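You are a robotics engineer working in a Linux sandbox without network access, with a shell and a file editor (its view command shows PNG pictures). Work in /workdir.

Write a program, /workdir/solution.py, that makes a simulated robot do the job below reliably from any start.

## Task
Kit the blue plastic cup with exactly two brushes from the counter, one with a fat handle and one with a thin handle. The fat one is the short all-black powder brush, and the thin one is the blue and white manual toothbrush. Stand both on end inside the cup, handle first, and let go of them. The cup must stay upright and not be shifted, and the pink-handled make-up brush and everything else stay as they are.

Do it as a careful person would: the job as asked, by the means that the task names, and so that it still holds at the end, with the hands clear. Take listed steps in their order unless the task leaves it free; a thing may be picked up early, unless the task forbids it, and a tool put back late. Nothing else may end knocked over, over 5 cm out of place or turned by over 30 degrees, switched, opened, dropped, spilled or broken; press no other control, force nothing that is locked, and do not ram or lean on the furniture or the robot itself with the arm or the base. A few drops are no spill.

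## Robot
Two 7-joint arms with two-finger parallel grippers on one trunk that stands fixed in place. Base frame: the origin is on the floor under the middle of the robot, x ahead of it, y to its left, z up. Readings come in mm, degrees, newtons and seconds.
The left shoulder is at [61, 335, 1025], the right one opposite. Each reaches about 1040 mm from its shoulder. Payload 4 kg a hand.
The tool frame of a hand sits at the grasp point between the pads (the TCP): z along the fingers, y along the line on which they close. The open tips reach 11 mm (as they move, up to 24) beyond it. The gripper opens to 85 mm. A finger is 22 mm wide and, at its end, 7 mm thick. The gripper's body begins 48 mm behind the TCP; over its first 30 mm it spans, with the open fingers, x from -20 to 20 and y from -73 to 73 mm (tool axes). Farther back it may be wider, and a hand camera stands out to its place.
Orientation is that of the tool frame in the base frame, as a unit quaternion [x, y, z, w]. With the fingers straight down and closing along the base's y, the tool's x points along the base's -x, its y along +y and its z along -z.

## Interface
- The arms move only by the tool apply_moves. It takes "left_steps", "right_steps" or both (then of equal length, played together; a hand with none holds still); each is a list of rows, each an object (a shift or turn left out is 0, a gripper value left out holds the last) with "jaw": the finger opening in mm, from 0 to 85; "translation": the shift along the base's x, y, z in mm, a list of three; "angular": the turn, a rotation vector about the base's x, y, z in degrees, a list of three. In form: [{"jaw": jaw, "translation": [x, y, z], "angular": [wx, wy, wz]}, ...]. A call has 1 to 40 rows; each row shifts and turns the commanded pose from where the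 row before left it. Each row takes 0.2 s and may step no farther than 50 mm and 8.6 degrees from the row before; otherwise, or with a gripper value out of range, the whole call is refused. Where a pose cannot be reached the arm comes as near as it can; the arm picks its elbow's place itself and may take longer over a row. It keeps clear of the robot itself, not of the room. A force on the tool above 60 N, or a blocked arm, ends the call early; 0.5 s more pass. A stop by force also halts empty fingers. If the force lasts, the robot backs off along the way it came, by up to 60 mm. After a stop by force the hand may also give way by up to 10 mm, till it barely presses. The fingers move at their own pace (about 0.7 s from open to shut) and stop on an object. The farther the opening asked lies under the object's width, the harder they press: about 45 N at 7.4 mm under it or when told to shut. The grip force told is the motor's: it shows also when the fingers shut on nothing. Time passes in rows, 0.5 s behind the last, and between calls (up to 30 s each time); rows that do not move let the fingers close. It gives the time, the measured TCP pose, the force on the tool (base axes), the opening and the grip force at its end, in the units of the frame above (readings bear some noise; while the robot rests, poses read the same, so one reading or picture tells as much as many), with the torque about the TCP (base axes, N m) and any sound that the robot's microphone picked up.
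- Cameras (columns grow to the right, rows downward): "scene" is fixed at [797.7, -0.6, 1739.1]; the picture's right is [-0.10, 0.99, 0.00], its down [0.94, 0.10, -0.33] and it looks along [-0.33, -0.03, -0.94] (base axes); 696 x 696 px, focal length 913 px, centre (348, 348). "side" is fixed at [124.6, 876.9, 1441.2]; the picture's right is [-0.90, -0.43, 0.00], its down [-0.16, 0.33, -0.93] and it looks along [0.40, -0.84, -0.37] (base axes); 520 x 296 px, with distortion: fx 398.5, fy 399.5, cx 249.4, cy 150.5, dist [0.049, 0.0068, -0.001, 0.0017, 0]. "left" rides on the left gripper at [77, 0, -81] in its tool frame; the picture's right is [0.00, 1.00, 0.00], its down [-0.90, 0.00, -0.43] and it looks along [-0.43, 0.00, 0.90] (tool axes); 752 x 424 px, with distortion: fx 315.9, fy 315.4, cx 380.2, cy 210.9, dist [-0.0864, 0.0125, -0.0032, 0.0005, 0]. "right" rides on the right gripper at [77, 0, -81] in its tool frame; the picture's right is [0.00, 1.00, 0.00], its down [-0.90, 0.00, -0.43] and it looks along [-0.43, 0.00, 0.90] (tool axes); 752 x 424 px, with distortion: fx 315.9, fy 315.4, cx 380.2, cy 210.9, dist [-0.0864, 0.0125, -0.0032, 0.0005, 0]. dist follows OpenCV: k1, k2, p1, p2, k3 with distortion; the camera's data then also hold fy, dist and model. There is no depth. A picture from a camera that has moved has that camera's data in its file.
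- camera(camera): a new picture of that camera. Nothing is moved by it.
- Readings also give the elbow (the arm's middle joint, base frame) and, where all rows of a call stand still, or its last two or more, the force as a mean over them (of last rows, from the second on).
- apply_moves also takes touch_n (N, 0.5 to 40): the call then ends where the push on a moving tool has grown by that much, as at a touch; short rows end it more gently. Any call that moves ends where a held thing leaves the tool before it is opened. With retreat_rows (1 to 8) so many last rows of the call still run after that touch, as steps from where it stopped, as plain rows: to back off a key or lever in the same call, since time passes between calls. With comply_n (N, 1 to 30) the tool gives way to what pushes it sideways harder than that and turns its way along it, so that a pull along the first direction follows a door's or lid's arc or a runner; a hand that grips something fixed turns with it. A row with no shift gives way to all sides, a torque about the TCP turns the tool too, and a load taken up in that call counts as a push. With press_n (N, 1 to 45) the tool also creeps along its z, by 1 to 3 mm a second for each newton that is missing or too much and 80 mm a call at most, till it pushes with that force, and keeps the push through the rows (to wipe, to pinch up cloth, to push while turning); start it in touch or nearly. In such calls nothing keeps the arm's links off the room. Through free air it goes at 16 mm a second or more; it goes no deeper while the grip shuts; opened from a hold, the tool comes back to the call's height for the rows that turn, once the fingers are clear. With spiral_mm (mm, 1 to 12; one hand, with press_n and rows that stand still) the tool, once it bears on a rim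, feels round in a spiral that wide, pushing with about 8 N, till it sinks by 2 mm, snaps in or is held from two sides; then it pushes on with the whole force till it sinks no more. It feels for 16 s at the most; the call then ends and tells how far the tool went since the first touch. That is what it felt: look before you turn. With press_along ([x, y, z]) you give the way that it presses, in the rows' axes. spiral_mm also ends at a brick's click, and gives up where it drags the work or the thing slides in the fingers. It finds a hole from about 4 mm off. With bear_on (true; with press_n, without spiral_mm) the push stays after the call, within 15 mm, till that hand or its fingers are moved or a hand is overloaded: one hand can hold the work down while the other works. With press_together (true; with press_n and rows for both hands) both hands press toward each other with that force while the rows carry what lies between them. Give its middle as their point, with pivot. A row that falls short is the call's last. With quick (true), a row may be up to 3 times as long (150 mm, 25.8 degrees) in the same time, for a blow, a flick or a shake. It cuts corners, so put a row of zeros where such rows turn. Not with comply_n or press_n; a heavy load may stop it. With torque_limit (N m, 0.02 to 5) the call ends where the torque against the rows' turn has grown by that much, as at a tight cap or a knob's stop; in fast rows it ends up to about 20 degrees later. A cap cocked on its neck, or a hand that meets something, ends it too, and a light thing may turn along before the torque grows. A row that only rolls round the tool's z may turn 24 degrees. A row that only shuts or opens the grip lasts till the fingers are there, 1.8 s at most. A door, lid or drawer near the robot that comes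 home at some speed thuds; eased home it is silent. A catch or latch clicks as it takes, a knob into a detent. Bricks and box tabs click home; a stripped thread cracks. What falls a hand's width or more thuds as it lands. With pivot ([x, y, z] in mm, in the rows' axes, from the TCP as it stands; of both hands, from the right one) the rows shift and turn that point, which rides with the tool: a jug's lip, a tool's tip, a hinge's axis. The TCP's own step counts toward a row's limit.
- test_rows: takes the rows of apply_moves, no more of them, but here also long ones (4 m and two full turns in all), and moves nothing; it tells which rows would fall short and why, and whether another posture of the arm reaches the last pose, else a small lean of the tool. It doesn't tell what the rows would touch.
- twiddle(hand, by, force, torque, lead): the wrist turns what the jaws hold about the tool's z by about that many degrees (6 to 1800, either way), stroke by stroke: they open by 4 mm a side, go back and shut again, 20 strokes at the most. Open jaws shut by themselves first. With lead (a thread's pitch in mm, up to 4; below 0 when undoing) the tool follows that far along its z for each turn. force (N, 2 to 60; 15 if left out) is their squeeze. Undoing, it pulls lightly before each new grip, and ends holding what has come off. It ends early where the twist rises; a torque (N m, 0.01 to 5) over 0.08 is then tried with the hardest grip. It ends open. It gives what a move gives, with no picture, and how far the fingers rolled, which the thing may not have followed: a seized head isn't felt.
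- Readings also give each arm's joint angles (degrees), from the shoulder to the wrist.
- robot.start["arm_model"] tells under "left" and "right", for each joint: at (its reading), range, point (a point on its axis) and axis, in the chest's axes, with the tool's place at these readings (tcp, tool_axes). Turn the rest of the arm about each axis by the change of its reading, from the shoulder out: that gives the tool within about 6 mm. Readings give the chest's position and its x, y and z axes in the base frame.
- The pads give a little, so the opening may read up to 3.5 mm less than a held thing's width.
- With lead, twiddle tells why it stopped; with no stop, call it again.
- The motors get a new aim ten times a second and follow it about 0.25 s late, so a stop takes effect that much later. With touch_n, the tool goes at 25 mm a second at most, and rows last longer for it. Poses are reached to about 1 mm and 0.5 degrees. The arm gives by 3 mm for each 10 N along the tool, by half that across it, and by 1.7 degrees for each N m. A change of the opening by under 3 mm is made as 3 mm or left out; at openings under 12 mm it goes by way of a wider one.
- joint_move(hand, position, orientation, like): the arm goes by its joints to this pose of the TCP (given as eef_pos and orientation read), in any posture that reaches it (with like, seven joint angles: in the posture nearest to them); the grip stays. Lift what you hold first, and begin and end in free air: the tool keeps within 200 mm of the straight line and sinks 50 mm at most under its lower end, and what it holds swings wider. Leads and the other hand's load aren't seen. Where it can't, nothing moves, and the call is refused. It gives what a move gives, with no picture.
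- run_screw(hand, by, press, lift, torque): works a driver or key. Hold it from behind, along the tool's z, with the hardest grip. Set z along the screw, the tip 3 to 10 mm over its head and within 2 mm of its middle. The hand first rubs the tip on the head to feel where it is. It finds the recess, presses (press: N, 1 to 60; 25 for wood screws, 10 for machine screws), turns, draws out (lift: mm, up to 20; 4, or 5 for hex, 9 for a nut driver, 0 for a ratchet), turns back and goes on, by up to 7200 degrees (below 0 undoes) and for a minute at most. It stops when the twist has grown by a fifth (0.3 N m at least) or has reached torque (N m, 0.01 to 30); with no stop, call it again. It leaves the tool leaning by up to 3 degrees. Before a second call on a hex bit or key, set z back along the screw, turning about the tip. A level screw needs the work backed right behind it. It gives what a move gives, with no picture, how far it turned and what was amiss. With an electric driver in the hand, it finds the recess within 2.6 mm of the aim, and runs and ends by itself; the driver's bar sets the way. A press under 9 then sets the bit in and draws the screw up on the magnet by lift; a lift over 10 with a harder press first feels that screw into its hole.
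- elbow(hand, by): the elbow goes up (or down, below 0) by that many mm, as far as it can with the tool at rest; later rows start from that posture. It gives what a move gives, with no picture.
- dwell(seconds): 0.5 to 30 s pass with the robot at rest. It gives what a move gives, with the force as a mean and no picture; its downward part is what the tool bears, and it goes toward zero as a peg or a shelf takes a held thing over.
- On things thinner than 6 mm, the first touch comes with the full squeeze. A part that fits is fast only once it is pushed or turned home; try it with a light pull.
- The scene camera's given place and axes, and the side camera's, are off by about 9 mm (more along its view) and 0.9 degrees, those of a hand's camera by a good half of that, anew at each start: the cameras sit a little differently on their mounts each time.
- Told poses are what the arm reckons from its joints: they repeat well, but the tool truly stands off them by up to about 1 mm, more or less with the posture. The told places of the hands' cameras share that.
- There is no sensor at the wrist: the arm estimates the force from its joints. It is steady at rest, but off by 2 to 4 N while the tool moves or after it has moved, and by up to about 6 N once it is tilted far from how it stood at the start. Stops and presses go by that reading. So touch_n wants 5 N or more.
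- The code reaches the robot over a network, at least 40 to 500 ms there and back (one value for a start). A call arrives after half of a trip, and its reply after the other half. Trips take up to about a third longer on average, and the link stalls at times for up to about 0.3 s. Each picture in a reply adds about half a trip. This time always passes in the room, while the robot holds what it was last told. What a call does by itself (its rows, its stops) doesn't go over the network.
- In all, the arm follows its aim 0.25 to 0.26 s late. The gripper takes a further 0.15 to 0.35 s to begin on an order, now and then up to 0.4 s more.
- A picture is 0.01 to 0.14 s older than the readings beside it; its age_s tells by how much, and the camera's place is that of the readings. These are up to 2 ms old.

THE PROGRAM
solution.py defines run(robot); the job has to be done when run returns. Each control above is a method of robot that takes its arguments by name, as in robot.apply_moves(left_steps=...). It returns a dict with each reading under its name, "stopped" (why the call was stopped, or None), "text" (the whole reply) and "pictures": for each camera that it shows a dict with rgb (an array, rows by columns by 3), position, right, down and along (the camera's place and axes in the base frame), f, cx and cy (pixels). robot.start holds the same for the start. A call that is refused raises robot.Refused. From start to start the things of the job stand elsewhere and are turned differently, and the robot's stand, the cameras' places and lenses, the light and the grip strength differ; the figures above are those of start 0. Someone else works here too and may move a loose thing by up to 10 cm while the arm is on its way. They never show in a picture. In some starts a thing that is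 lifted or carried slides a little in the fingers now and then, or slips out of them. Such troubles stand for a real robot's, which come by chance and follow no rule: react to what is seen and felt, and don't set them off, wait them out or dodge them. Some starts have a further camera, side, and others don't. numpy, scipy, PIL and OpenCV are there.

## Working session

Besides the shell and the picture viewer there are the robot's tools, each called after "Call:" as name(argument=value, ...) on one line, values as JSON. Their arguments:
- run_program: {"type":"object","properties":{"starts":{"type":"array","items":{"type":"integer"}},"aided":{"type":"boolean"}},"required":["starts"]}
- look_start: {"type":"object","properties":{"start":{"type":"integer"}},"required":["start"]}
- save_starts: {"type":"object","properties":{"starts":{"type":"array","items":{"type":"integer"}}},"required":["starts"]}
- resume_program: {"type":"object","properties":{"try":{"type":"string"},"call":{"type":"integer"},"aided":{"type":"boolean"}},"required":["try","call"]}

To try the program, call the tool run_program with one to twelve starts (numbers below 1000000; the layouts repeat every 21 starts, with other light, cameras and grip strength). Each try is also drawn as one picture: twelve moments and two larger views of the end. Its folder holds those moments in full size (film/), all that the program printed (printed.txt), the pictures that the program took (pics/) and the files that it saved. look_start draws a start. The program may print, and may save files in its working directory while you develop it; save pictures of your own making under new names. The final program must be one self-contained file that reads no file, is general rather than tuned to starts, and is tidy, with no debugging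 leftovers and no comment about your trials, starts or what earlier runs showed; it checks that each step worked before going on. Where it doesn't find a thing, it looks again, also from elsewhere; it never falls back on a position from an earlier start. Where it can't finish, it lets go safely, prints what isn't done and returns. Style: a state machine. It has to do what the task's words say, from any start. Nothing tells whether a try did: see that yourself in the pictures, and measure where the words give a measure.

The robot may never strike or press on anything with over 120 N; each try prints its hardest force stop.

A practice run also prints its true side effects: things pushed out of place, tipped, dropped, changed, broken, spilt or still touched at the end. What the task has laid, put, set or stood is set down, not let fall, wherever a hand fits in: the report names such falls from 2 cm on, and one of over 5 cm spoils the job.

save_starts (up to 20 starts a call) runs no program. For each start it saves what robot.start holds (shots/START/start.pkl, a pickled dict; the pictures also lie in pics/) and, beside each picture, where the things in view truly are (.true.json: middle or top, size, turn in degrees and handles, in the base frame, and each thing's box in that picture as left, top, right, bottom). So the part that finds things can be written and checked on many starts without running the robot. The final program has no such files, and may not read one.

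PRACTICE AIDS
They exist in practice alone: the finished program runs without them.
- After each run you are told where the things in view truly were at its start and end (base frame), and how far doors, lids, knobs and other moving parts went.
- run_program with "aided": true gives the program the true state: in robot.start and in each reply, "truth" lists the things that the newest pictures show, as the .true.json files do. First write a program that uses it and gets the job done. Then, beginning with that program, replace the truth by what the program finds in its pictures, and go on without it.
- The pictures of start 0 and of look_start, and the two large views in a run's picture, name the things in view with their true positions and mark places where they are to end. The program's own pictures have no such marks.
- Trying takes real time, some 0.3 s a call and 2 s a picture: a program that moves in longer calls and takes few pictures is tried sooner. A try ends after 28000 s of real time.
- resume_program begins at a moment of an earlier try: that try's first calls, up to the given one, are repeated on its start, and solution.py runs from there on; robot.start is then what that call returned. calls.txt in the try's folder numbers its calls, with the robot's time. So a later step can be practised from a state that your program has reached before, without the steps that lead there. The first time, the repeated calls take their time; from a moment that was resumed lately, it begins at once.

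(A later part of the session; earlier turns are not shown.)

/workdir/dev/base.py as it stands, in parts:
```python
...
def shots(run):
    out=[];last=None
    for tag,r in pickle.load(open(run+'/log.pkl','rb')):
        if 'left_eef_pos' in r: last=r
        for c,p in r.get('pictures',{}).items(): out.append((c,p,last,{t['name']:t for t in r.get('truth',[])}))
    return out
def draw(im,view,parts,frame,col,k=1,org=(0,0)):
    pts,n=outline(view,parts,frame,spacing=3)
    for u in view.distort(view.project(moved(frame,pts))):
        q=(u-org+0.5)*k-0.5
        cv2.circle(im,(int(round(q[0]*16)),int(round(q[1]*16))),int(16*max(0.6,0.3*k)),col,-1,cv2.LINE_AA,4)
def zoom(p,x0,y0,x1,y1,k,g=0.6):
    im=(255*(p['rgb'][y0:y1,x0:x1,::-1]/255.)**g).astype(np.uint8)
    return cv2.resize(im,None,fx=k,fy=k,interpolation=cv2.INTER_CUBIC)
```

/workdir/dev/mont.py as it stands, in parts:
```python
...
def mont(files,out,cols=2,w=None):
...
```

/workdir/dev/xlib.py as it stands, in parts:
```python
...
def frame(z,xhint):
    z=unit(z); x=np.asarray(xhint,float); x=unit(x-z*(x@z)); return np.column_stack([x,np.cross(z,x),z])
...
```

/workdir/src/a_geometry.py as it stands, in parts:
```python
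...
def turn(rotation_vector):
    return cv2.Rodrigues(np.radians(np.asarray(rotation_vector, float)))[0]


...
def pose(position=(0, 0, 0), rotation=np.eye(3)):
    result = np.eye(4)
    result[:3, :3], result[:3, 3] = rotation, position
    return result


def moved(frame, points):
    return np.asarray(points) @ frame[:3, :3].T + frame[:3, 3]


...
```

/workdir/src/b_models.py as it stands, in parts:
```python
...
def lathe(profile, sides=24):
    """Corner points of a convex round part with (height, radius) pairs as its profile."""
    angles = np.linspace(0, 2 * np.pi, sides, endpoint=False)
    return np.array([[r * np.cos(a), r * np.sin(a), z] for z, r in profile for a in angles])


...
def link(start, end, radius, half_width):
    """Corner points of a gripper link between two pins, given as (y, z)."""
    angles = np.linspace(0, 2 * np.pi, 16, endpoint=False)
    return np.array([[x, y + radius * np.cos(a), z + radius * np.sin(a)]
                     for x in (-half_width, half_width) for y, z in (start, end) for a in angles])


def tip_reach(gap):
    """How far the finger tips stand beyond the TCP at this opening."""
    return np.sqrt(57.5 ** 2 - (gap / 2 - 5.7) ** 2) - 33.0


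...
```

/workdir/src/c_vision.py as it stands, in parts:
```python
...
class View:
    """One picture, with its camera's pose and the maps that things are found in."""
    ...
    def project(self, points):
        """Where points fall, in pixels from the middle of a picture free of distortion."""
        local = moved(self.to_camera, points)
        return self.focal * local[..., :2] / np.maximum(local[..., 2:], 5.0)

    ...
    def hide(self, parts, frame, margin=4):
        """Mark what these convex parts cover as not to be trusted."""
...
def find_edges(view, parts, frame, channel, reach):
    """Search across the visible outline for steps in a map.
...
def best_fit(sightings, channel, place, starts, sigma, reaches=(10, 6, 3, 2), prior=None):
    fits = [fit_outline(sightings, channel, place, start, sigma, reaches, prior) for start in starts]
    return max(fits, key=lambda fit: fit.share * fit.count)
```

View /workdir/view/m.png

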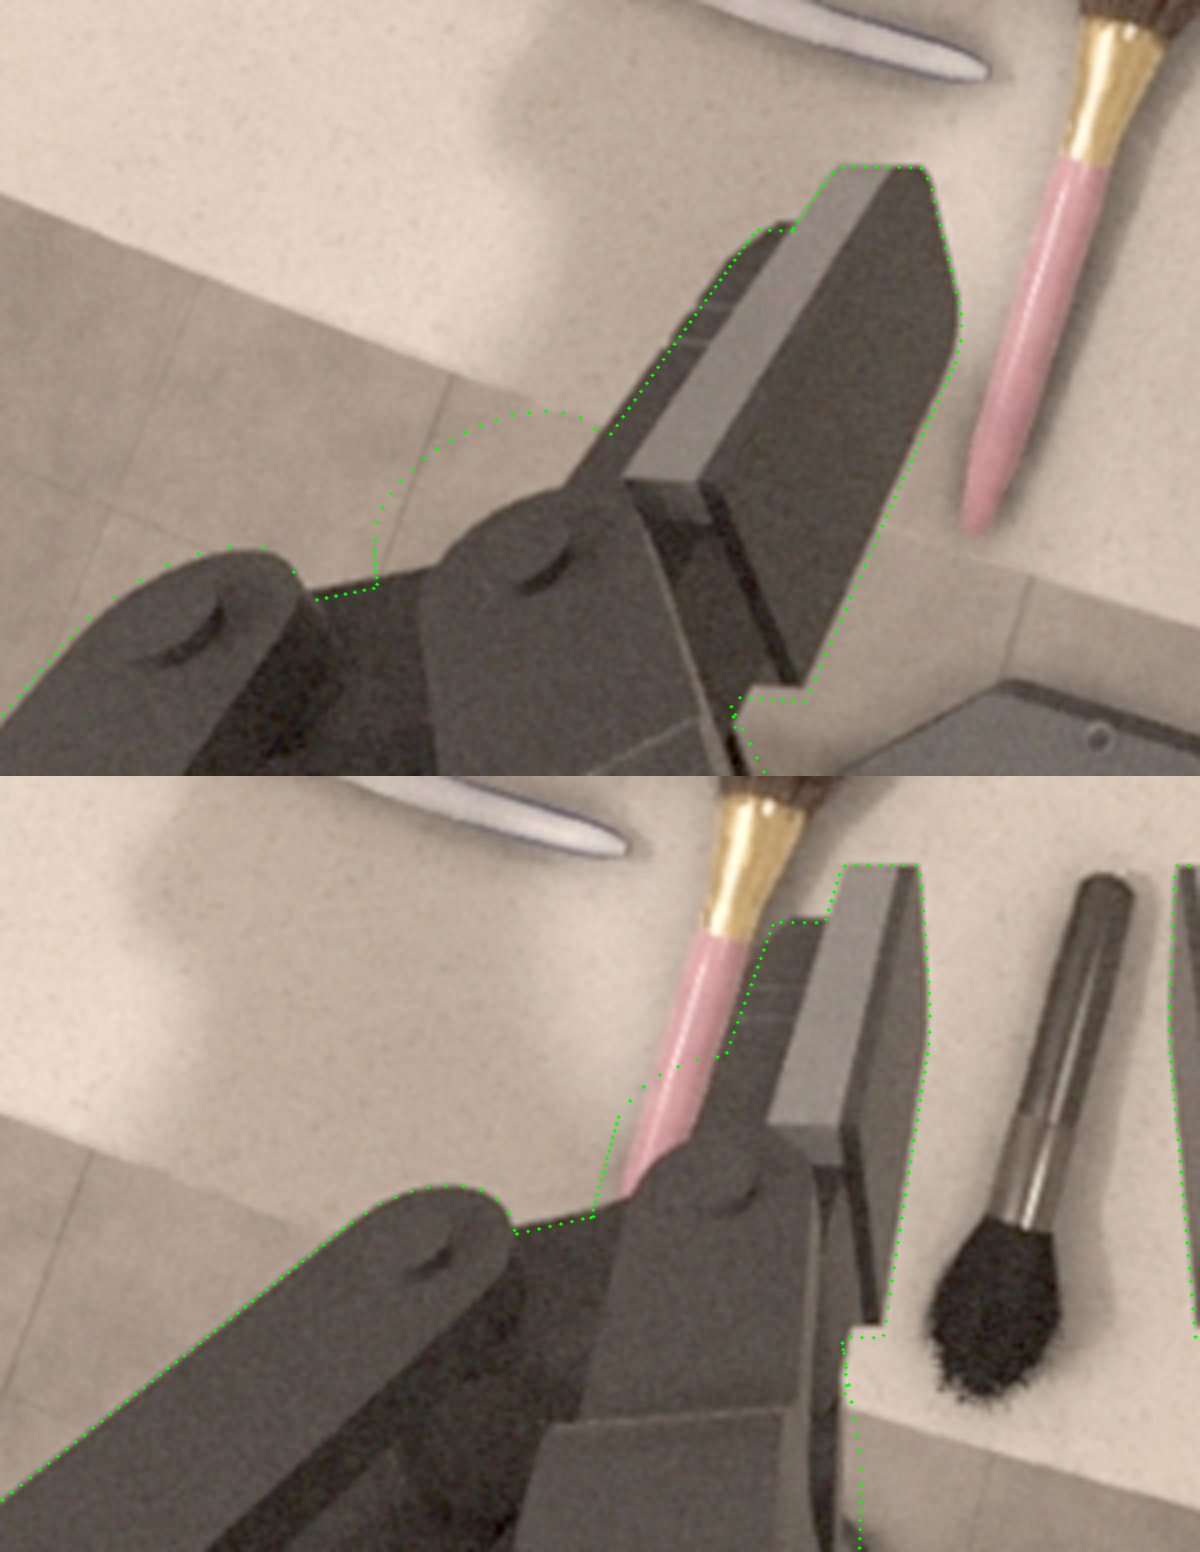

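```bash
cd /workdir; ls; ls src dev view runs; cat src/a_geometry.py src/b_models.py src/c_vision.py
```

```text
dev
pics
runs
shots
solution.py
src
start0
view
dev:
base.py
mont.py
survey.py
t1.py
x1.py
x2.py
x3.py
x4.py
x5.py
x6.py
xlib.py

runs:
003_start0
004_start0
005_start0
006_start10
006_start13
006_start34
007_start15
008_start1
008_start11
008_start14
008_start16
008_start18
008_start19
008_start2
008_start20
008_start3
008_start5
008_start7
008_start8

src:
a_geometry.py
b_models.py
c_vision.py

view:
m.png
m2.png
scenes_a.png
scenes_b.png
sides.png
z1.png
"""Stand the powder brush and the toothbrush, handle first, in the blue cup.

Lengths are in mm and angles in degrees, in the robot's base frame. A pose is a
4 x 4 matrix. A brush's frame has its origin at the end of the handle (the foot)
and its z towards the bristles; the cup's frame sits under the middle of its base.
"""
from collections import namedtuple
from functools import lru_cache
from itertools import product

import cv2
import numpy as np
from scipy.spatial.transform import Rotation

UP = np.array([0.0, 0.0, 1.0])


# ---------------------------------------------------------------- geometry

def unit(vector):
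    return vector / (np.linalg.norm(vector) + 1e-12)


def heading(azimuth):
    return np.array([np.cos(np.radians(azimuth)), np.sin(np.radians(azimuth)), 0.0])


def azimuth_of(vector):
    return float(np.degrees(np.arctan2(vector[1], vector[0])))


def turn(rotation_vector):
    return cv2.Rodrigues(np.radians(np.asarray(rotation_vector, float)))[0]


def turn_between(a, b):
    """The least rotation vector that takes direction a to direction b."""
    axis = np.cross(a, b)
    return unit(axis) * np.degrees(np.arctan2(np.linalg.norm(axis), a @ b))


def pose(position=(0, 0, 0), rotation=np.eye(3)):
    result = np.eye(4)
    result[:3, :3], result[:3, 3] = rotation, position
    return result


def moved(frame, points):
    return np.asarray(points) @ frame[:3, :3].T + frame[:3, 3]


def shifted(frame, shift):
    return pose(frame[:3, 3] + shift, frame[:3, :3])


def axis_pose(foot, direction):
    """The pose of a round thing whose axis runs from foot along direction."""
    return pose(foot, turn(turn_between(UP, unit(direction))))


def pointing(azimuth, dip):
    """Tool axes for fingers that point dip degrees under level, with the camera on top."""
    return turn([0, 0, azimuth]) @ turn([0, 90 + dip, 0]) @ turn([0, 0, 180])


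# ---------------------------------------------------------------- shapes

def lathe(profile, sides=24):
    """Corner points of a convex round part with (height, radius) pairs as its profile."""
    angles = np.linspace(0, 2 * np.pi, sides, endpoint=False)
    return np.array([[r * np.cos(a), r * np.sin(a), z] for z, r in profile for a in angles])


def block(x, y, z):
    return np.array(list(product(x, y, z)), float)


def link(start, end, radius, half_width):
    """Corner points of a gripper link between two pins, given as (y, z)."""
    angles = np.linspace(0, 2 * np.pi, 16, endpoint=False)
    return np.array([[x, y + radius * np.cos(a), z + radius * np.sin(a)]
                     for x in (-half_width, half_width) for y, z in (start, end) for a in angles])


def tip_reach(gap):
    """How far the finger tips stand beyond the TCP at this opening."""
    return np.sqrt(57.5 ** 2 - (gap / 2 - 5.7) ** 2) - 33.0


def finger_parts(gap):
    """Convex parts of both fingers, in the tool frame. The pads come first."""
    face, tip = gap / 2, tip_reach(gap)
    inner_pin, outer_pin = (face + 7.5, tip - 44.5), (face + 25.5, tip - 51.0)
    crank = np.radians(33.3) - np.arcsin((face - 5.7) / 57.5)
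    knuckle = (30.6 + 31.7 * np.cos(crank), -83.5 + 31.7 * np.sin(crank))
    pad_rim = ((11, 37.5), (11, 3.5), (10, 1), (7.5, 0))
    finger = [
        np.array([[side * x, y, tip - back] for x, back in pad_rim
                  for side in (-1, 1) for y in (face, face + 7)]),
        block((-7.5, 7.5), (face + 7, face + 13), (tip - 44, tip - 7)),
        link(inner_pin, outer_pin, 6, 7.5),
        link(inner_pin, (13.2, -77.5), 6, 19.5),
        link(outer_pin, knuckle, 6, 13.5),
        link(knuckle, (30.6, -83.5), 7, 7),
    ]
    return [part * (1, side, 1) for part in finger for side in (1, -1)]


HAND_PARTS = [
    block((-20, 20), (-42, 42), (-95, -63)),          # palm
    lathe([(-92, 38), (-130, 46), (-340, 46)], 12),   # housing and wrist
    block((60, 102), (-18, 18), (-110, -70)),         # camera
    block((35, 75), (-7, 7), (-130, -90)),            # its bracket
    block((35, 90), (-45, 45), (-168, -135)),         # sensor housing over the camera
    block((-68, -35), (-18, 18), (-112, -78)),        # box opposite the camera
]
CAMERA_IN_TOOL = pose((76.7, 0.4, -81.2), turn([0, -25.5, 0]) @ turn([0, 0, 90]))

CUP_HEIGHT, CUP_FLOOR, CUP_WALL = 100.0, 4.0, 3.0
CUP_BASE_RADIUS, CUP_RIM_RADIUS = 27.5, 36.5
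CUP_PARTS = [lathe([(0, CUP_BASE_RADIUS - 2), (3, CUP_BASE_RADIUS), (CUP_HEIGHT, CUP_RIM_RADIUS)], 60)]


# ---------------------------------------------------------------- vision

class View:
    """One picture, with its camera's pose and the maps that things are found in."""

    def __init__(self, picture, correction=np.eye(4)):
        axes = np.column_stack([picture['right'], picture['down'], picture['along']])
        self.frame = pose(picture['position'], Rotation.from_matrix(axes).as_matrix()) @ correction
        self.to_camera = np.linalg.inv(self.frame)
        self.focal = np.array([picture['f'], picture.get('fy', picture['f'])])
        self.centre = np.array([picture['cx'], picture['cy']]) - 0.5
        self.lens = np.array(picture.get('dist', np.zeros(5)), float)
        rgb = cv2.GaussianBlur(np.asarray(picture['rgb'], np.float32), (0, 0), 0.7)
        pixels = rgb[::4, ::4].reshape(-1, 3)
        bright = pixels[pixels.sum(1) >= np.percentile(pixels.sum(1), 70)]
        self.rgb = rgb / np.maximum(np.median(bright, 0), 1)
        self.maps = {
            'dark': 1 - self.rgb.mean(2),
            'black': 1 - np.sqrt(self.rgb.max(2)),
            'blue': 2.5 * (self.rgb[..., 2] - self.rgb[..., 0]),
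        }
        self.clear = np.ones(rgb.shape[:2], np.float32)

    def project(self, points):
        """Where points fall, in pixels from the middle of a picture free of distortion."""
        local = moved(self.to_camera, points)
        return self.focal * local[..., :2] / np.maximum(local[..., 2:], 5.0)

    def distort(self, spots):
        x, y = np.moveaxis(spots / self.focal, -1, 0)
        k1, k2, p1, p2, k3 = self.lens
        r2 = x * x + y * y
        gain = 1 + r2 * (k1 + r2 * (k2 + r2 * k3))
        bent = [x * gain + 2 * p1 * x * y + p2 * (r2 + 2 * x * x),
                y * gain + 2 * p2 * x * y + p1 * (r2 + 2 * y * y)]
        return np.clip(np.stack(bent, -1) * self.focal + self.centre, -5000, 5000)

    def sample(self, image, spots):
        """The image's values at a 2-D array of projected spots; 0 outside the picture."""
        return cv2.remap(image, self.distort(spots).astype(np.float32), None, cv2.INTER_LINEAR)

    def ray(self, pixel):
        matrix = np.array([[self.focal[0], 0, self.centre[0]], [0, self.focal[1], self.centre[1]], [0, 0, 1]])
        spot = cv2.undistortPoints(np.array([[pixel]], float), matrix, self.lens).ravel()
        return unit(self.frame[:3, :3] @ np.append(spot, 1))

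    def hide(self, parts, frame, margin=4):
        """Mark what these convex parts cover as not to be trusted."""
        for part in parts:
            points = moved(frame, part)
            if moved(self.to_camera, points)[:, 2].max() < 30:
                continue
            hull = cv2.convexHull(self.project(points).astype(np.float32))[:, 0]
            rim = np.linspace(hull, np.roll(hull, -1, 0), 6, endpoint=False, axis=1).reshape(-1, 2)
            polygon = [self.distort(rim).round().astype(np.int32)]
            cv2.fillPoly(self.clear, polygon, 0)
            cv2.polylines(self.clear, polygon, True, 0, 2 * margin)


def outline(view, parts, frame, spacing=4.0):
    """Points on the silhouette of a set of convex parts, and its outward normals in the picture."""
    rims = []
    for part in parts:
        spots = view.project(moved(frame, part))
        corners = cv2.convexHull(spots.astype(np.float32), returnPoints=False)[:, 0]
        sides = np.roll(spots[corners], -1, 0) - spots[corners]
        lengths = np.linalg.norm(sides, axis=1) + 1e-9
        normals = sides[:, ::-1] * (1, -1) / lengths[:, None]
        ends = np.cumsum(lengths)
        along = np.arange(spacing / 2, ends[-1], max(spacing, ends[-1] / 300))
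        side = np.searchsorted(ends, along)
        back = ((ends[side] - along) / lengths[side])[:, None]
        points = part[corners[side]] * back + part[np.roll(corners, -1)[side]] * (1 - back)
        rims.append((points, normals[side], normals, np.sum(normals * spots[corners], 1)))
    points, normals = np.vstack([rim[0] for rim in rims]), np.vstack([rim[1] for rim in rims])
    outside = view.project(moved(frame, points)) + 2 * normals
    free = np.all([(outside @ rim[2].T > rim[3]).any(1) for rim in rims], 0)
    return points[free], normals[free]


def find_edges(view, parts, frame, channel, reach):
    """Search across the visible outline for steps in a map.

    Gives the outline's points and normals, how far out each step lies, and which were found.
    """
    points, normals = outline(view, parts, frame)
    spots = view.project(moved(frame, points))
    if len(points):
        seen = view.sample(view.clear, spots[:, None] + np.array([[-2], [2]]) * normals[:, None]).min(1) > 0.99
        points, normals, spots = points[seen], normals[seen], spots[seen]
    if not len(points):
        return points, normals, np.zeros(0), np.zeros(0, bool)
    offsets = np.arange(-reach - 2, reach + 2.1, 0.5)
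    lines = spots[:, None] + offsets[:, None] * normals[:, None]
    tangents = normals[:, None, ::-1] * (1, -1)
    values = np.mean([view.sample(view.maps[channel], lines + t * tangents) for t in (-1.5, 0, 1.5)], 0)
    clear = view.sample(view.clear, lines) > 0.99
    steps = (values[:, :-6] - values[:, 6:]) * clear[:, :-6] * clear[:, 6:]
    offsets = offsets[3:-3]
    rows = np.arange(len(points))
    best = 1 + np.argmax((steps * np.exp(-0.5 * (offsets / (reach + 1)) ** 2))[:, 1:-1], 1)
    before, peak, after = (steps[rows, best + k] for k in (-1, 0, 1))
    fine = np.clip(0.5 * (before - after) / np.minimum(before - 2 * peak + after, -1e-6), -1, 1)
    return points, normals, offsets[best] + 0.5 * fine, peak > 0.15


Fit = namedtuple('Fit', 'values frame share count')


def fit_outline(sightings, channel, place, start, sigma, reaches=(10, 6, 3, 2), prior=None):
    """Fit the pose place(values) so that the parts' outlines lie on edges in the pictures.

    sightings are (view, parts) pairs. The values are held to prior (else to start) within
    sigma. The result tells how many of the visible outline points, and what share, fit well.
    """
    values, sigma = np.array(start, float), np.array(sigma, float)
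    prior = values.copy() if prior is None else prior
    for reach in reaches:
        frame = place(values)
        nearby = [place(values + 0.01 * step) for step in np.eye(len(values))]
        slopes, misses, visible = [], [], 0
        for view, parts in sightings:
            points, normals, offsets, found = find_edges(view, parts, frame, channel, reach)
            points, normals, visible = points[found], normals[found], visible + len(found)
            spots = view.project(moved(frame, points))
            slopes.append(np.column_stack(
                [np.sum((view.project(moved(f, points)) - spots) * normals, 1) / 0.01 for f in nearby]))
            misses.append(offsets[found])
        slopes, misses = np.vstack(slopes), np.concatenate(misses)
        change = np.zeros(len(values))
        for scale in (reach, reach / 2, reach / 4, reach / 4):
            weights = 0.3 / (1 + ((misses - slopes @ change) / scale) ** 2) ** 2
            change = np.linalg.solve(slopes.T @ (slopes * weights[:, None]) + np.diag(sigma ** -2),
                                     slopes.T @ (weights * misses) + (prior - values) / sigma ** 2)
        values += change
    count = int(np.sum(np.abs(misses - slopes @ change) < 1.5))
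    return Fit(values, place(values), count / max(visible, 1), count)


def best_fit(sightings, channel, place, starts, sigma, reaches=(10, 6, 3, 2), prior=None):
    fits = [fit_outline(sightings, channel, place, start, sigma, reaches, prior) for start in starts]
    return max(fits, key=lambda fit: fit.share * fit.count)
```

```bash
cd /workdir; cat dev/base.py dev/t1.py dev/xlib.py dev/x6.py dev/mont.py
```

```text
import sys,glob,pickle,time
for f in sorted(glob.glob('/workdir/src/*.py')): exec(compile(open(f).read(),f,'exec'))
sys.path.insert(0,'/workdir/dev')
from mont import mont
np.set_printoptions(precision=2,suppress=True,linewidth=170)
def shots(run):
    out=[];last=None
    for tag,r in pickle.load(open(run+'/log.pkl','rb')):
        if 'left_eef_pos' in r: last=r
        for c,p in r.get('pictures',{}).items(): out.append((c,p,last,{t['name']:t for t in r.get('truth',[])}))
    return out
def draw(im,view,parts,frame,col,k=1,org=(0,0)):
    pts,n=outline(view,parts,frame,spacing=3)
    for u in view.distort(view.project(moved(frame,pts))):
        q=(u-org+0.5)*k-0.5
        cv2.circle(im,(int(round(q[0]*16)),int(round(q[1]*16))),int(16*max(0.6,0.3*k)),col,-1,cv2.LINE_AA,4)
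def zoom(p,x0,y0,x1,y1,k,g=0.6):
    im=(255*(p['rgb'][y0:y1,x0:x1,::-1]/255.)**g).astype(np.uint8)
    return cv2.resize(im,None,fx=k,fy=k,interpolation=cv2.INTER_CUBIC)
exec(open('/workdir/dev/base.py').read())
def calib(pairs,sel):
    s=[]
    for p,gap in pairs:
        v=View(p); v.frame=v.to_camera=np.eye(4)
        parts=finger_parts(gap); s.append((v,[parts[i] for i in sel]))
    T=np.linalg.inv(CAMERA_IN_TOOL)
    place=lambda x: pose(x[:3],turn(x[3:]))@T
    return best_fit(s,'dark',place,[(a,b,0,0,0,0) for a in(-5,5) for b in(-5,5)],[4,4,5,.4,.4,.4],(20,12,8,5,3,2,2),prior=np.zeros(6)),s
ims=[]
for run in sorted(glob.glob('runs/008*'))[:12]:
    S=shots(run)[4:]
    for h in('left','right'):
        pairs=[(p,r[h+'_finger_gap']) for c,p,r,t in S if c==h]
        t0=time.time();f,s=calib(pairs,range(10))
        print(run[9:],h,f.values,round(f.share,2),f.count,round(time.time()-t0,1))
        if run.endswith('start11') and h=='right':
            for (v,parts),(p,g),x0 in zip(s,pairs,(20,110)):
                im=zoom(p,x0,230,x0+300,424,4); draw(im,v,parts,f.frame,(0,255,0),4,(x0,230)); ims.append(im)
mont(ims,'view/m.png',1)
import numpy as np, pickle, time, os
from scipy.spatial.transform import Rotation as Rot
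def unit(v): v=np.asarray(v,float); return v/np.linalg.norm(v)
def frame(z,xhint):
    z=unit(z); x=np.asarray(xhint,float); x=unit(x-z*(x@z)); return np.column_stack([x,np.cross(z,x),z])
def tool(az,el,up=True):
    a,e=np.radians([az,el]); u=np.array([np.cos(a),np.sin(a),0]); z=u*np.cos(e)-np.array([0,0,1.])*np.sin(e)
    x=u*np.sin(e)+np.array([0,0,1.])*np.cos(e)
    return frame(z,x if up else -x)
class X:
    def __init__(s,robot): s.r=robot; s.last=robot.start; s.log=[]
    def pose(s,h): return np.array(s.last[h+'_eef_pos'],float),Rot.from_quat(s.last[h+'_orientation']).as_matrix()
    def rows(s,h,p,R,jaw=None,step=40,astep=8,roll=0):
        p0,R0=s.pose(h)
        z0,z1=R0[:,2],R[:,2]; ax=np.cross(z0,z1); an=np.arctan2(np.linalg.norm(ax),z0@z1)
        sw=ax/(np.linalg.norm(ax)+1e-12)*an
        M=(Rot.from_rotvec(sw).as_matrix()@R0).T@R; tw=np.arctan2(M[1,0],M[0,0])
        j7=s.last[h+'_joint angles'][6]
        sg=-1 if h=='right' else 1
        tw=min([tw,tw+2*np.pi,tw-2*np.pi],key=lambda t: abs(j7+sg*np.degrees(t))+0.3*abs(np.degrees(t)))
        n=int(max(1,np.ceil(np.linalg.norm(p-p0)/step),np.ceil(np.degrees(np.hypot(an,tw))/astep)))
        out=[];Rp=R0
        for i in range(1,n+1):
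            Ri=Rot.from_rotvec(sw*i/n).as_matrix()@R0@Rot.from_rotvec([0,0,tw*i/n]).as_matrix()
            r={'translation':list(map(float,(p-p0)/n)),'angular':list(map(float,Rot.from_matrix(Ri@Rp.T).as_rotvec(degrees=True)))}
            if jaw is not None: r['jaw']=jaw
            out.append(r);Rp=Ri
        return out
    def go(s,h,p,R,jaw=None,step=40,astep=8,**k):
        p=np.array(p,float); rows=s.rows(h,p,R,jaw,step,astep); t=time.time()
        for i in range(0,len(rows),40): s.last=s.r.apply_moves(**{h+'_steps':rows[i:i+40]},**k)
        p1,R1=s.pose(h)
        print('go',h,p.round(1),'err',(p1-p).round(1),round(np.degrees(Rot.from_matrix(R1@R.T).magnitude()),2),'q',s.last[h+'_joint angles'],'F',s.last[h+'_force'],'stop',s.last['stopped'],'pics',list(s.last.get('pictures',{})),'t',s.last['t'],round(time.time()-t,1))
        s.log.append(('go',s.last)); return s.last
    def jaw(s,h,j):
        s.last=s.r.apply_moves(**{h+'_steps':[{'jaw':j}]}); s.log.append(('jaw',s.last)); print('jaw',h,j,s.last[h+'_finger_gap'],s.last[h+'_grip_force']); return s.last
    def cam(s,c,tag='cam'):
        r=s.r.camera(camera=c); s.log.append((tag,r)); return r
    def save(s): pickle.dump([('start',s.r.start)]+s.log,open('log.pkl','wb'))
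def T(x,n):
    for t in x.last.get('truth',[]):
        if t['name']==n: return t
def inhand(x,h,n,tag):
    t=T(x,n); p,R=x.pose(h)
    if t is None: print(tag,'none'); return
    print('  ',tag,'c_tool',(R.T@(np.array(t['centre'])-p)).round(1),'tilt',t['tilt'],'yaw',t['yaw'],'gap',x.last[h+'_finger_gap'],x.last[h+'_grip_force'],'t',x.last['t'])
import builtins
def run(robot):
    x=X(robot)
    pr=builtins.print
    g0=x.go
    def go(*a,**k):
        builtins.print=lambda *a,**k:None
        try: return g0(*a,**k)
        finally: builtins.print=pr
    x.go=go
    try:
        a=x.rows('left',np.array([680,170,1090.]),tool(-15,50),astep=8.4); b=x.rows('right',np.array([680,-170,1090.]),tool(15,50),astep=8.4)
        n=max(len(a),len(b)); a+=[{}]*(n-len(a)); b+=[{}]*(n-len(b))
        x.last=robot.apply_moves(left_steps=a,right_steps=b); x.log.append(('go',x.last))
        x.cam('left'); x.cam('right')
        x.last=robot.apply_moves(left_steps=[{'jaw':25}],right_steps=[{'jaw':25}]); x.log.append(('jaw',x.last))
        x.cam('left'); x.cam('right'); x.cam('scene')
    finally: x.save()
import sys,cv2,numpy as np
def mont(files,out,cols=2,w=None):
    ims=[cv2.imread(f) if isinstance(f,str) else f for f in files]
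    if w: ims=[cv2.resize(i,(w,int(i.shape[0]*w/i.shape[1])),interpolation=cv2.INTER_AREA) for i in ims]
    H=max(i.shape[0] for i in ims);W=max(i.shape[1] for i in ims)
    o=np.zeros((H*((len(ims)+cols-1)//cols),W*cols,3),np.uint8)
    for k,i in enumerate(ims):
        o[k//cols*H:k//cols*H+i.shape[0],k%cols*W:k%cols*W+i.shape[1]]=i
        if isinstance(files[k],str): cv2.putText(o,files[k].split('/')[-1][:-4],(k%cols*W+4,k//cols*H+18),0,0.6,(0,255,255),1)
    cv2.imwrite(out,o)
if __name__=='__main__': mont(sys.argv[4:],sys.argv[1],int(sys.argv[2]),int(sys.argv[3]))
```

```bash
cd /workdir; ls runs/008_start11 runs/008_start11/pics runs/004_start0/pics; python3 dev/mont.py view/m2.png 2 752 runs/008_start11/pics/*left.png runs/008_start11/pics/*right.png; cat runs/008_start11/pics/*left.json | head -c 1500; python3 - <<'E'
import pickle
L=pickle.load(open('runs/008_start11/log.pkl','rb'))
print(L[0][1].keys())
for t in L[0][1]['truth']: print(t)
E
```

```text
runs/004_start0/pics:
000_left.json
000_left.png
000_right.json
000_right.png
000_scene.json
000_scene.png
000_side.json
000_side.png
004_left.json
004_left.png
006_left.json
006_left.png
008_left.json
008_left.png
011_left.json
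011_left.png
013_left.json
013_left.png
020_right.json
020_right.png
022_right.json
022_right.png
026_right.json
026_right.png
028_right.json
028_right.png
030_right.json
030_right.png
033_right.json
033_right.png
034_scene.json
034_scene.png
037_left.json
037_left.png
040_right.json
040_right.png
041_scene.json
041_scene.png
042_left.json
042_left.png
043_side.json
043_side.png
045_left.json
045_left.png
054_right.json
054_right.png

runs/008_start11:
calls.txt
film
film.png
log.pkl
pics
printed.txt
solution.py

runs/008_start11/pics:
000_left.json
000_left.png
000_right.json
000_right.png
000_scene.json
000_scene.png
000_side.json
000_side.png
002_left.json
002_left.png
003_right.json
003_right.png
006_left.json
006_left.png
007_right.json
007_right.png
008_scene.json
008_scene.png
{"position": [345.3, 182.7, 1172.4], "right": [-0.0005, 1.0, -0.0018], "down": [0.9017, 0.0012, 0.4324], "along": [0.4324, -0.0015, -0.9017], "f": 315.9, "cx": 380.2, "cy": 210.9, "fy": 315.4, "dist": [-0.0864, 0.0125, -0.0032, 0.0005, 0], "model": "radial", "age_s": 0.041}{"position": [687.0, 168.5, 1200.0], "right": [-0.2574, -0.9663, 0.0048], "down": [-0.9364, 0.2482, -0.2482], "along": [0.2388, -0.0683, -0.9687], "f": 315.9, "cx": 380.2, "cy": 210.9, "fy": 315.4, "dist": [-0.0864, 0.0125, -0.0032, 0.0005, 0], "model": "radial", "age_s": 0.05}{"position": [686.8, 168.6, 1200.5], "right": [-0.2582, -0.9661, 0.0033], "down": [-0.9357, 0.2492, -0.2496], "along": [0.2404, -0.0675, -0.9683], "f": 315.9, "cx": 380.2, "cy": 210.9, "fy": 315.4, "dist": [-0.0864, 0.0125, -0.0032, 0.0005, 0], "model": "radial", "age_s": 0.025}dict_keys(['stopped', 'text', 't', 'left_eef_pos', 'left_orientation', 'left_force', 'left_moment', 'left_finger_gap', 'left_grip_force', 'left_joint angles', 'left_elbow', 'right_eef_pos',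 'right_orientation', 'right_force', 'right_moment', 'right_finger_gap', 'right_grip_force', 'right_joint angles', 'right_elbow', 'chest position', 'chest axes', 'truth', 'pictures', 'arm_model'])
{'name': 'toothbrush', 'centre': [697.0, 43.0, 866.0], 'size': [14.0, 18.0, 173.0], 'yaw': -11.0, 'tilt': 89, 'foot_top_z': [857.0, 874.0]}
{'name': 'beaker', 'top': [771.0, 63.0, 864.0], 'size': [39.0, 39.0], 'yaw': 48.0}
{'name': 'powder brush', 'centre': [664.0, -170.0, 872.0], 'size': [31.0, 31.0, 127.0], 'yaw': -91.0, 'tilt': 86, 'foot_top_z': [850.0, 894.0]}
{'name': 'makeup brush', 'centre': [675.0, -78.0, 876.0], 'size': [173.0, 31.0, 31.0], 'yaw': 0.0, 'tilt': 0, 'foot_top_z': [860.0, 891.0]}
{'name': 'plastic cup', 'centre': [771.0, 63.0, 910.0], 'size': [74.0, 72.0, 100.0], 'yaw': 48.0, 'tilt': 0, 'foot_top_z': [860.0, 960.0]}
```

View /workdir/view/m2.png

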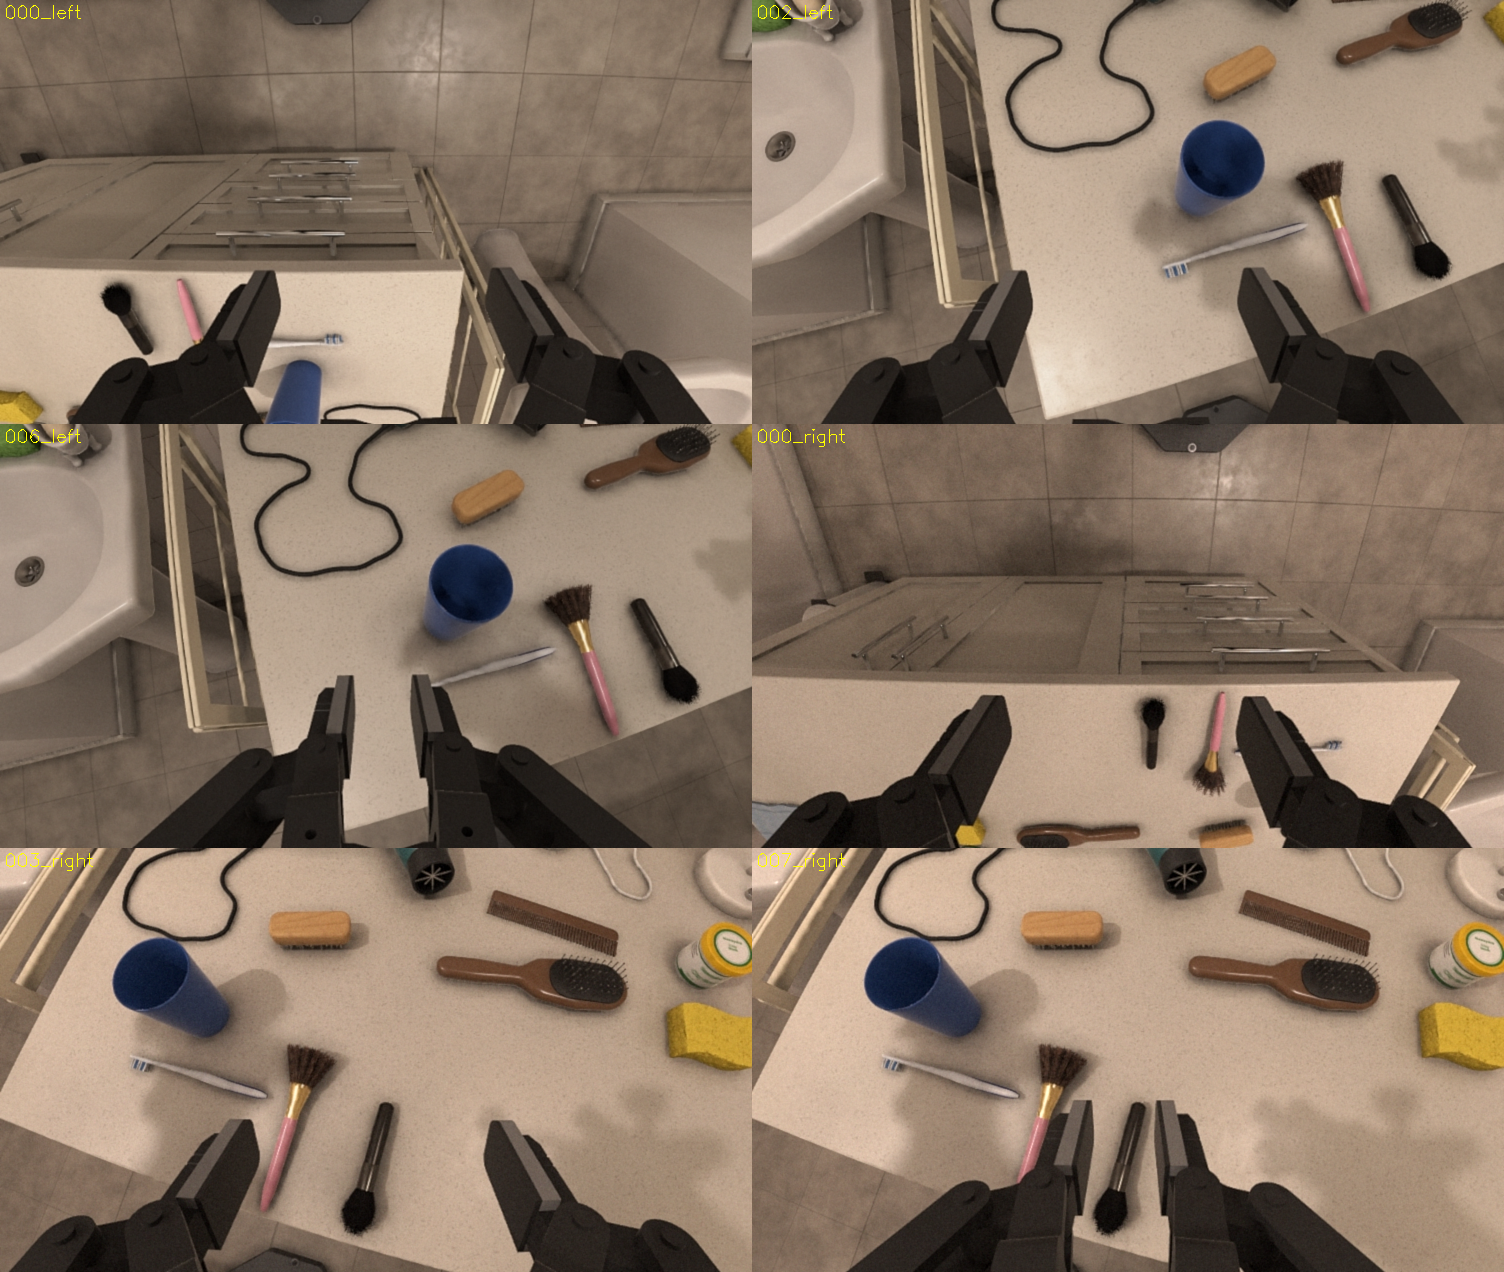

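```bash
cd /workdir; cat > dev/t2.py <<'E'
exec(open('/workdir/dev/base.py').read())
from scipy.optimize import least_squares
from scipy.sparse import lil_matrix
names=['padw','padlen','padth','face0','tip0','cham','chamw','bonew','boneth','bonestart','ipy','ipz','opy','opz','folr','folw','sprr','sprw','cpr','cpw','rimr','baser','cuph','bonecham','crank']
th0=np.array([11,36.5,7,0,0,3.5,7.5,7.5,13.5,6,7.5,44.5,25.5,51,6,7.5,6,13.5,6,13.5,36.5,27.5,100,3,33.3])
def fp(gap,th):
    d=dict(zip(names,th))
    face,tip=gap/2+d['face0'],tip_reach(gap)+d['tip0']
    ip,op=(face+d['ipy'],tip-d['ipz']),(face+d['opy'],tip-d['opz'])
    crank=np.radians(d['crank'])-np.arcsin((gap/2-5.7)/57.5)
    kn=(30.6+31.7*np.cos(crank),-83.5+31.7*np.sin(crank))
    w=d['padw']
    rim=((w,d['padlen']),(w,d['cham']),(w-0.29*(w-d['chamw']),0.29*d['cham']),(d['chamw'],0))
    bone=np.array([[s*d['bonew'],y,tip-b] for s in(-1,1) for y,b in((face+6,d['bonestart']),(face+d['boneth'],d['bonestart']+d['bonecham']),(face+6,44),(face+d['boneth'],44))])
    mid=np.array(ip)+(np.array((13.2,-77.5))-ip)*0.4
    finger=[np.array([[s*x,y,tip-b] for x,b in rim for s in(-1,1) for y in(face,face+d['padth'])]),bone,
      link(ip,op,d['folr'],d['folw']),link(ip,(13.2,-77.5),d['sprr'],d['sprw']),link(op,kn,d['cpr'],d['cpw'])]
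    return [p*(1,s,1) for p in finger for s in(1,-1)]
def cp(th):
    d=dict(zip(names,th)); return [lathe([(0,d['baser']-2),(3,d['baser']),(d['cuph'],d['rimr'])],60)]
def sdist(view_focal,parts,frame,spots):
    best=np.full(len(spots),1e9)
    for part in parts:
        l=moved(frame,part); s=view_focal*l[:,:2]/np.maximum(l[:,2:],5)
        c=cv2.convexHull(s.astype(np.float32),returnPoints=False)[:,0]
        e=np.roll(s[c],-1,0)-s[c]; n=e[:,::-1]*(1,-1)/(np.linalg.norm(e,axis=1)[:,None]+1e-9)
        best=np.minimum(best,(spots@n.T-np.sum(n*s[c],1)).max(1))
    return best
T=np.linalg.inv(CAMERA_IN_TOOL)
C=lambda x: pose(x[:3],turn(x[3:6]))
H=[]
for run in sorted(glob.glob('runs/008*')):
    S=shots(run)[4:]; truth=shots(run)[0][3]
    for h in('left','right'):
        vs=[]
        for c,p,r,t in S:
            if c!=h: continue
            v=View(p); told=v.frame.copy(); v.frame=v.to_camera=np.eye(4); vs.append((v,r[h+'_finger_gap'],told,p))
        H.append(dict(run=run,h=h,vs=vs,cup=np.array(truth['plastic cup']['centre'])-(0,0,50),truth=truth))
th=th0.copy()
for d in H:
    s=[(v,fp(g,th)) for v,g,_,_ in d['vs']]
    f=best_fit(s,'dark',lambda x:C(x)@T,[(a,b,c,0,0,0) for a in(-5,5) for b in(-5,5) for c in(-6,6)],[4,4,5,.4,.4,.4],(20,12,8,5,3,2,2),prior=np.zeros(6))
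    d['x']=np.r_[f.values,0,0,0]
for it in range(3):
    for d in H:
        d['e']=[]
        for v,g,told,p in d['vs']:
            fr=C(d['x'])@T; pts,n,off,ok=find_edges(v,fp(g,th),fr,'dark',3)
            e1=(v.project(moved(fr,pts))+n*off[:,None])[ok]
            keep=v.clear.copy(); v.hide(fp(g,th),fr)
            fr=C(d['x'])@np.linalg.inv(told)@pose(d['cup']+d['x'][6:])
            pts,n,off,ok=find_edges(v,cp(th),fr,'blue',8 if it==0 else 3); v.clear=keep
            d['e'].append((e1,(v.project(moved(fr,pts))+n*off[:,None])[ok]))
    def res_h(d,x,th):
        o=[]
        for (v,g,told,p),(e1,e2) in zip(d['vs'],d['e']):
            o+=[sdist(v.focal,fp(g,th),C(x)@T,e1),sdist(v.focal,cp(th),C(x)@np.linalg.inv(told)@pose(d['cup']+x[6:]),e2)]
        return np.concatenate(o)
    sig=np.array([4,4,5,.35,.35,.35,.6,.6,.5]); n=len(th)
    for gn in range(4):
        A=np.zeros((n+9*len(H),)*2); b=np.zeros(len(A)); rs=[]
        A[:n,:n]+=np.eye(n)/1.5**2; b[:n]+=(th0-th)/1.5**2
        for k,d in enumerate(H):
            r=res_h(d,d['x'],th); rs.append(r)
            J=np.column_stack([(res_h(d,d['x'],th+0.02*e)-r)/0.02 for e in np.eye(n)]+[(res_h(d,d['x']+0.01*e,th)-r)/0.01 for e in np.eye(9)])
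            w=0.3/(1+(r/(3 if it==0 and gn<2 else 0.8))**2)**2; ix=np.r_[:n,n+9*k:n+9*k+9]
            A[np.ix_(ix,ix)]+=J.T@(J*w[:,None]); b[ix]-=J.T@(w*r)
            A[ix[n:],ix[n:]]+=sig**-2; b[ix[n:]]-=d['x']/sig**2
        s=np.linalg.solve(A,b); th+=s[:n]
        for k,d in enumerate(H): d['x']+=s[n+9*k:n+9*k+9]
    r=np.concatenate(rs); print(it,np.median(np.abs(r)),np.mean(np.abs(r)<1),dict(zip(names,th.round(2).tolist())))
X=np.array([d['x'] for d in H]); print(X); print(X.mean(0),X.std(0))
pickle.dump((th,{(d['run'],d['h']):d['x'] for d in H}),open('dev/t2.pkl','wb'))
ims=[]
d=H[3]
for (v,g,told,p),x0 in zip(d['vs'],(20,110)):
    im=zoom(p,x0,230,x0+300,424,4); draw(im,v,fp(g,th),C(d['x'])@T,(0,255,0),4,(x0,230)); ims.append(im)
mont(ims,'view/m.png',1)
E
time python3 dev/t2.py
```

```text
Traceback (most recent call last):
  File "/workdir/dev/t2.py", line 39, in <module>
    H.append(dict(run=run,h=h,vs=vs,cup=np.array(truth['plastic cup']['centre'])-(0,0,50),truth=truth))
                                                 ~~~~~^^^^^^^^^^^^^^^
KeyError: 'plastic cup'

real	0m0.580s
user	0m0.629s
sys	0m0.087s
```

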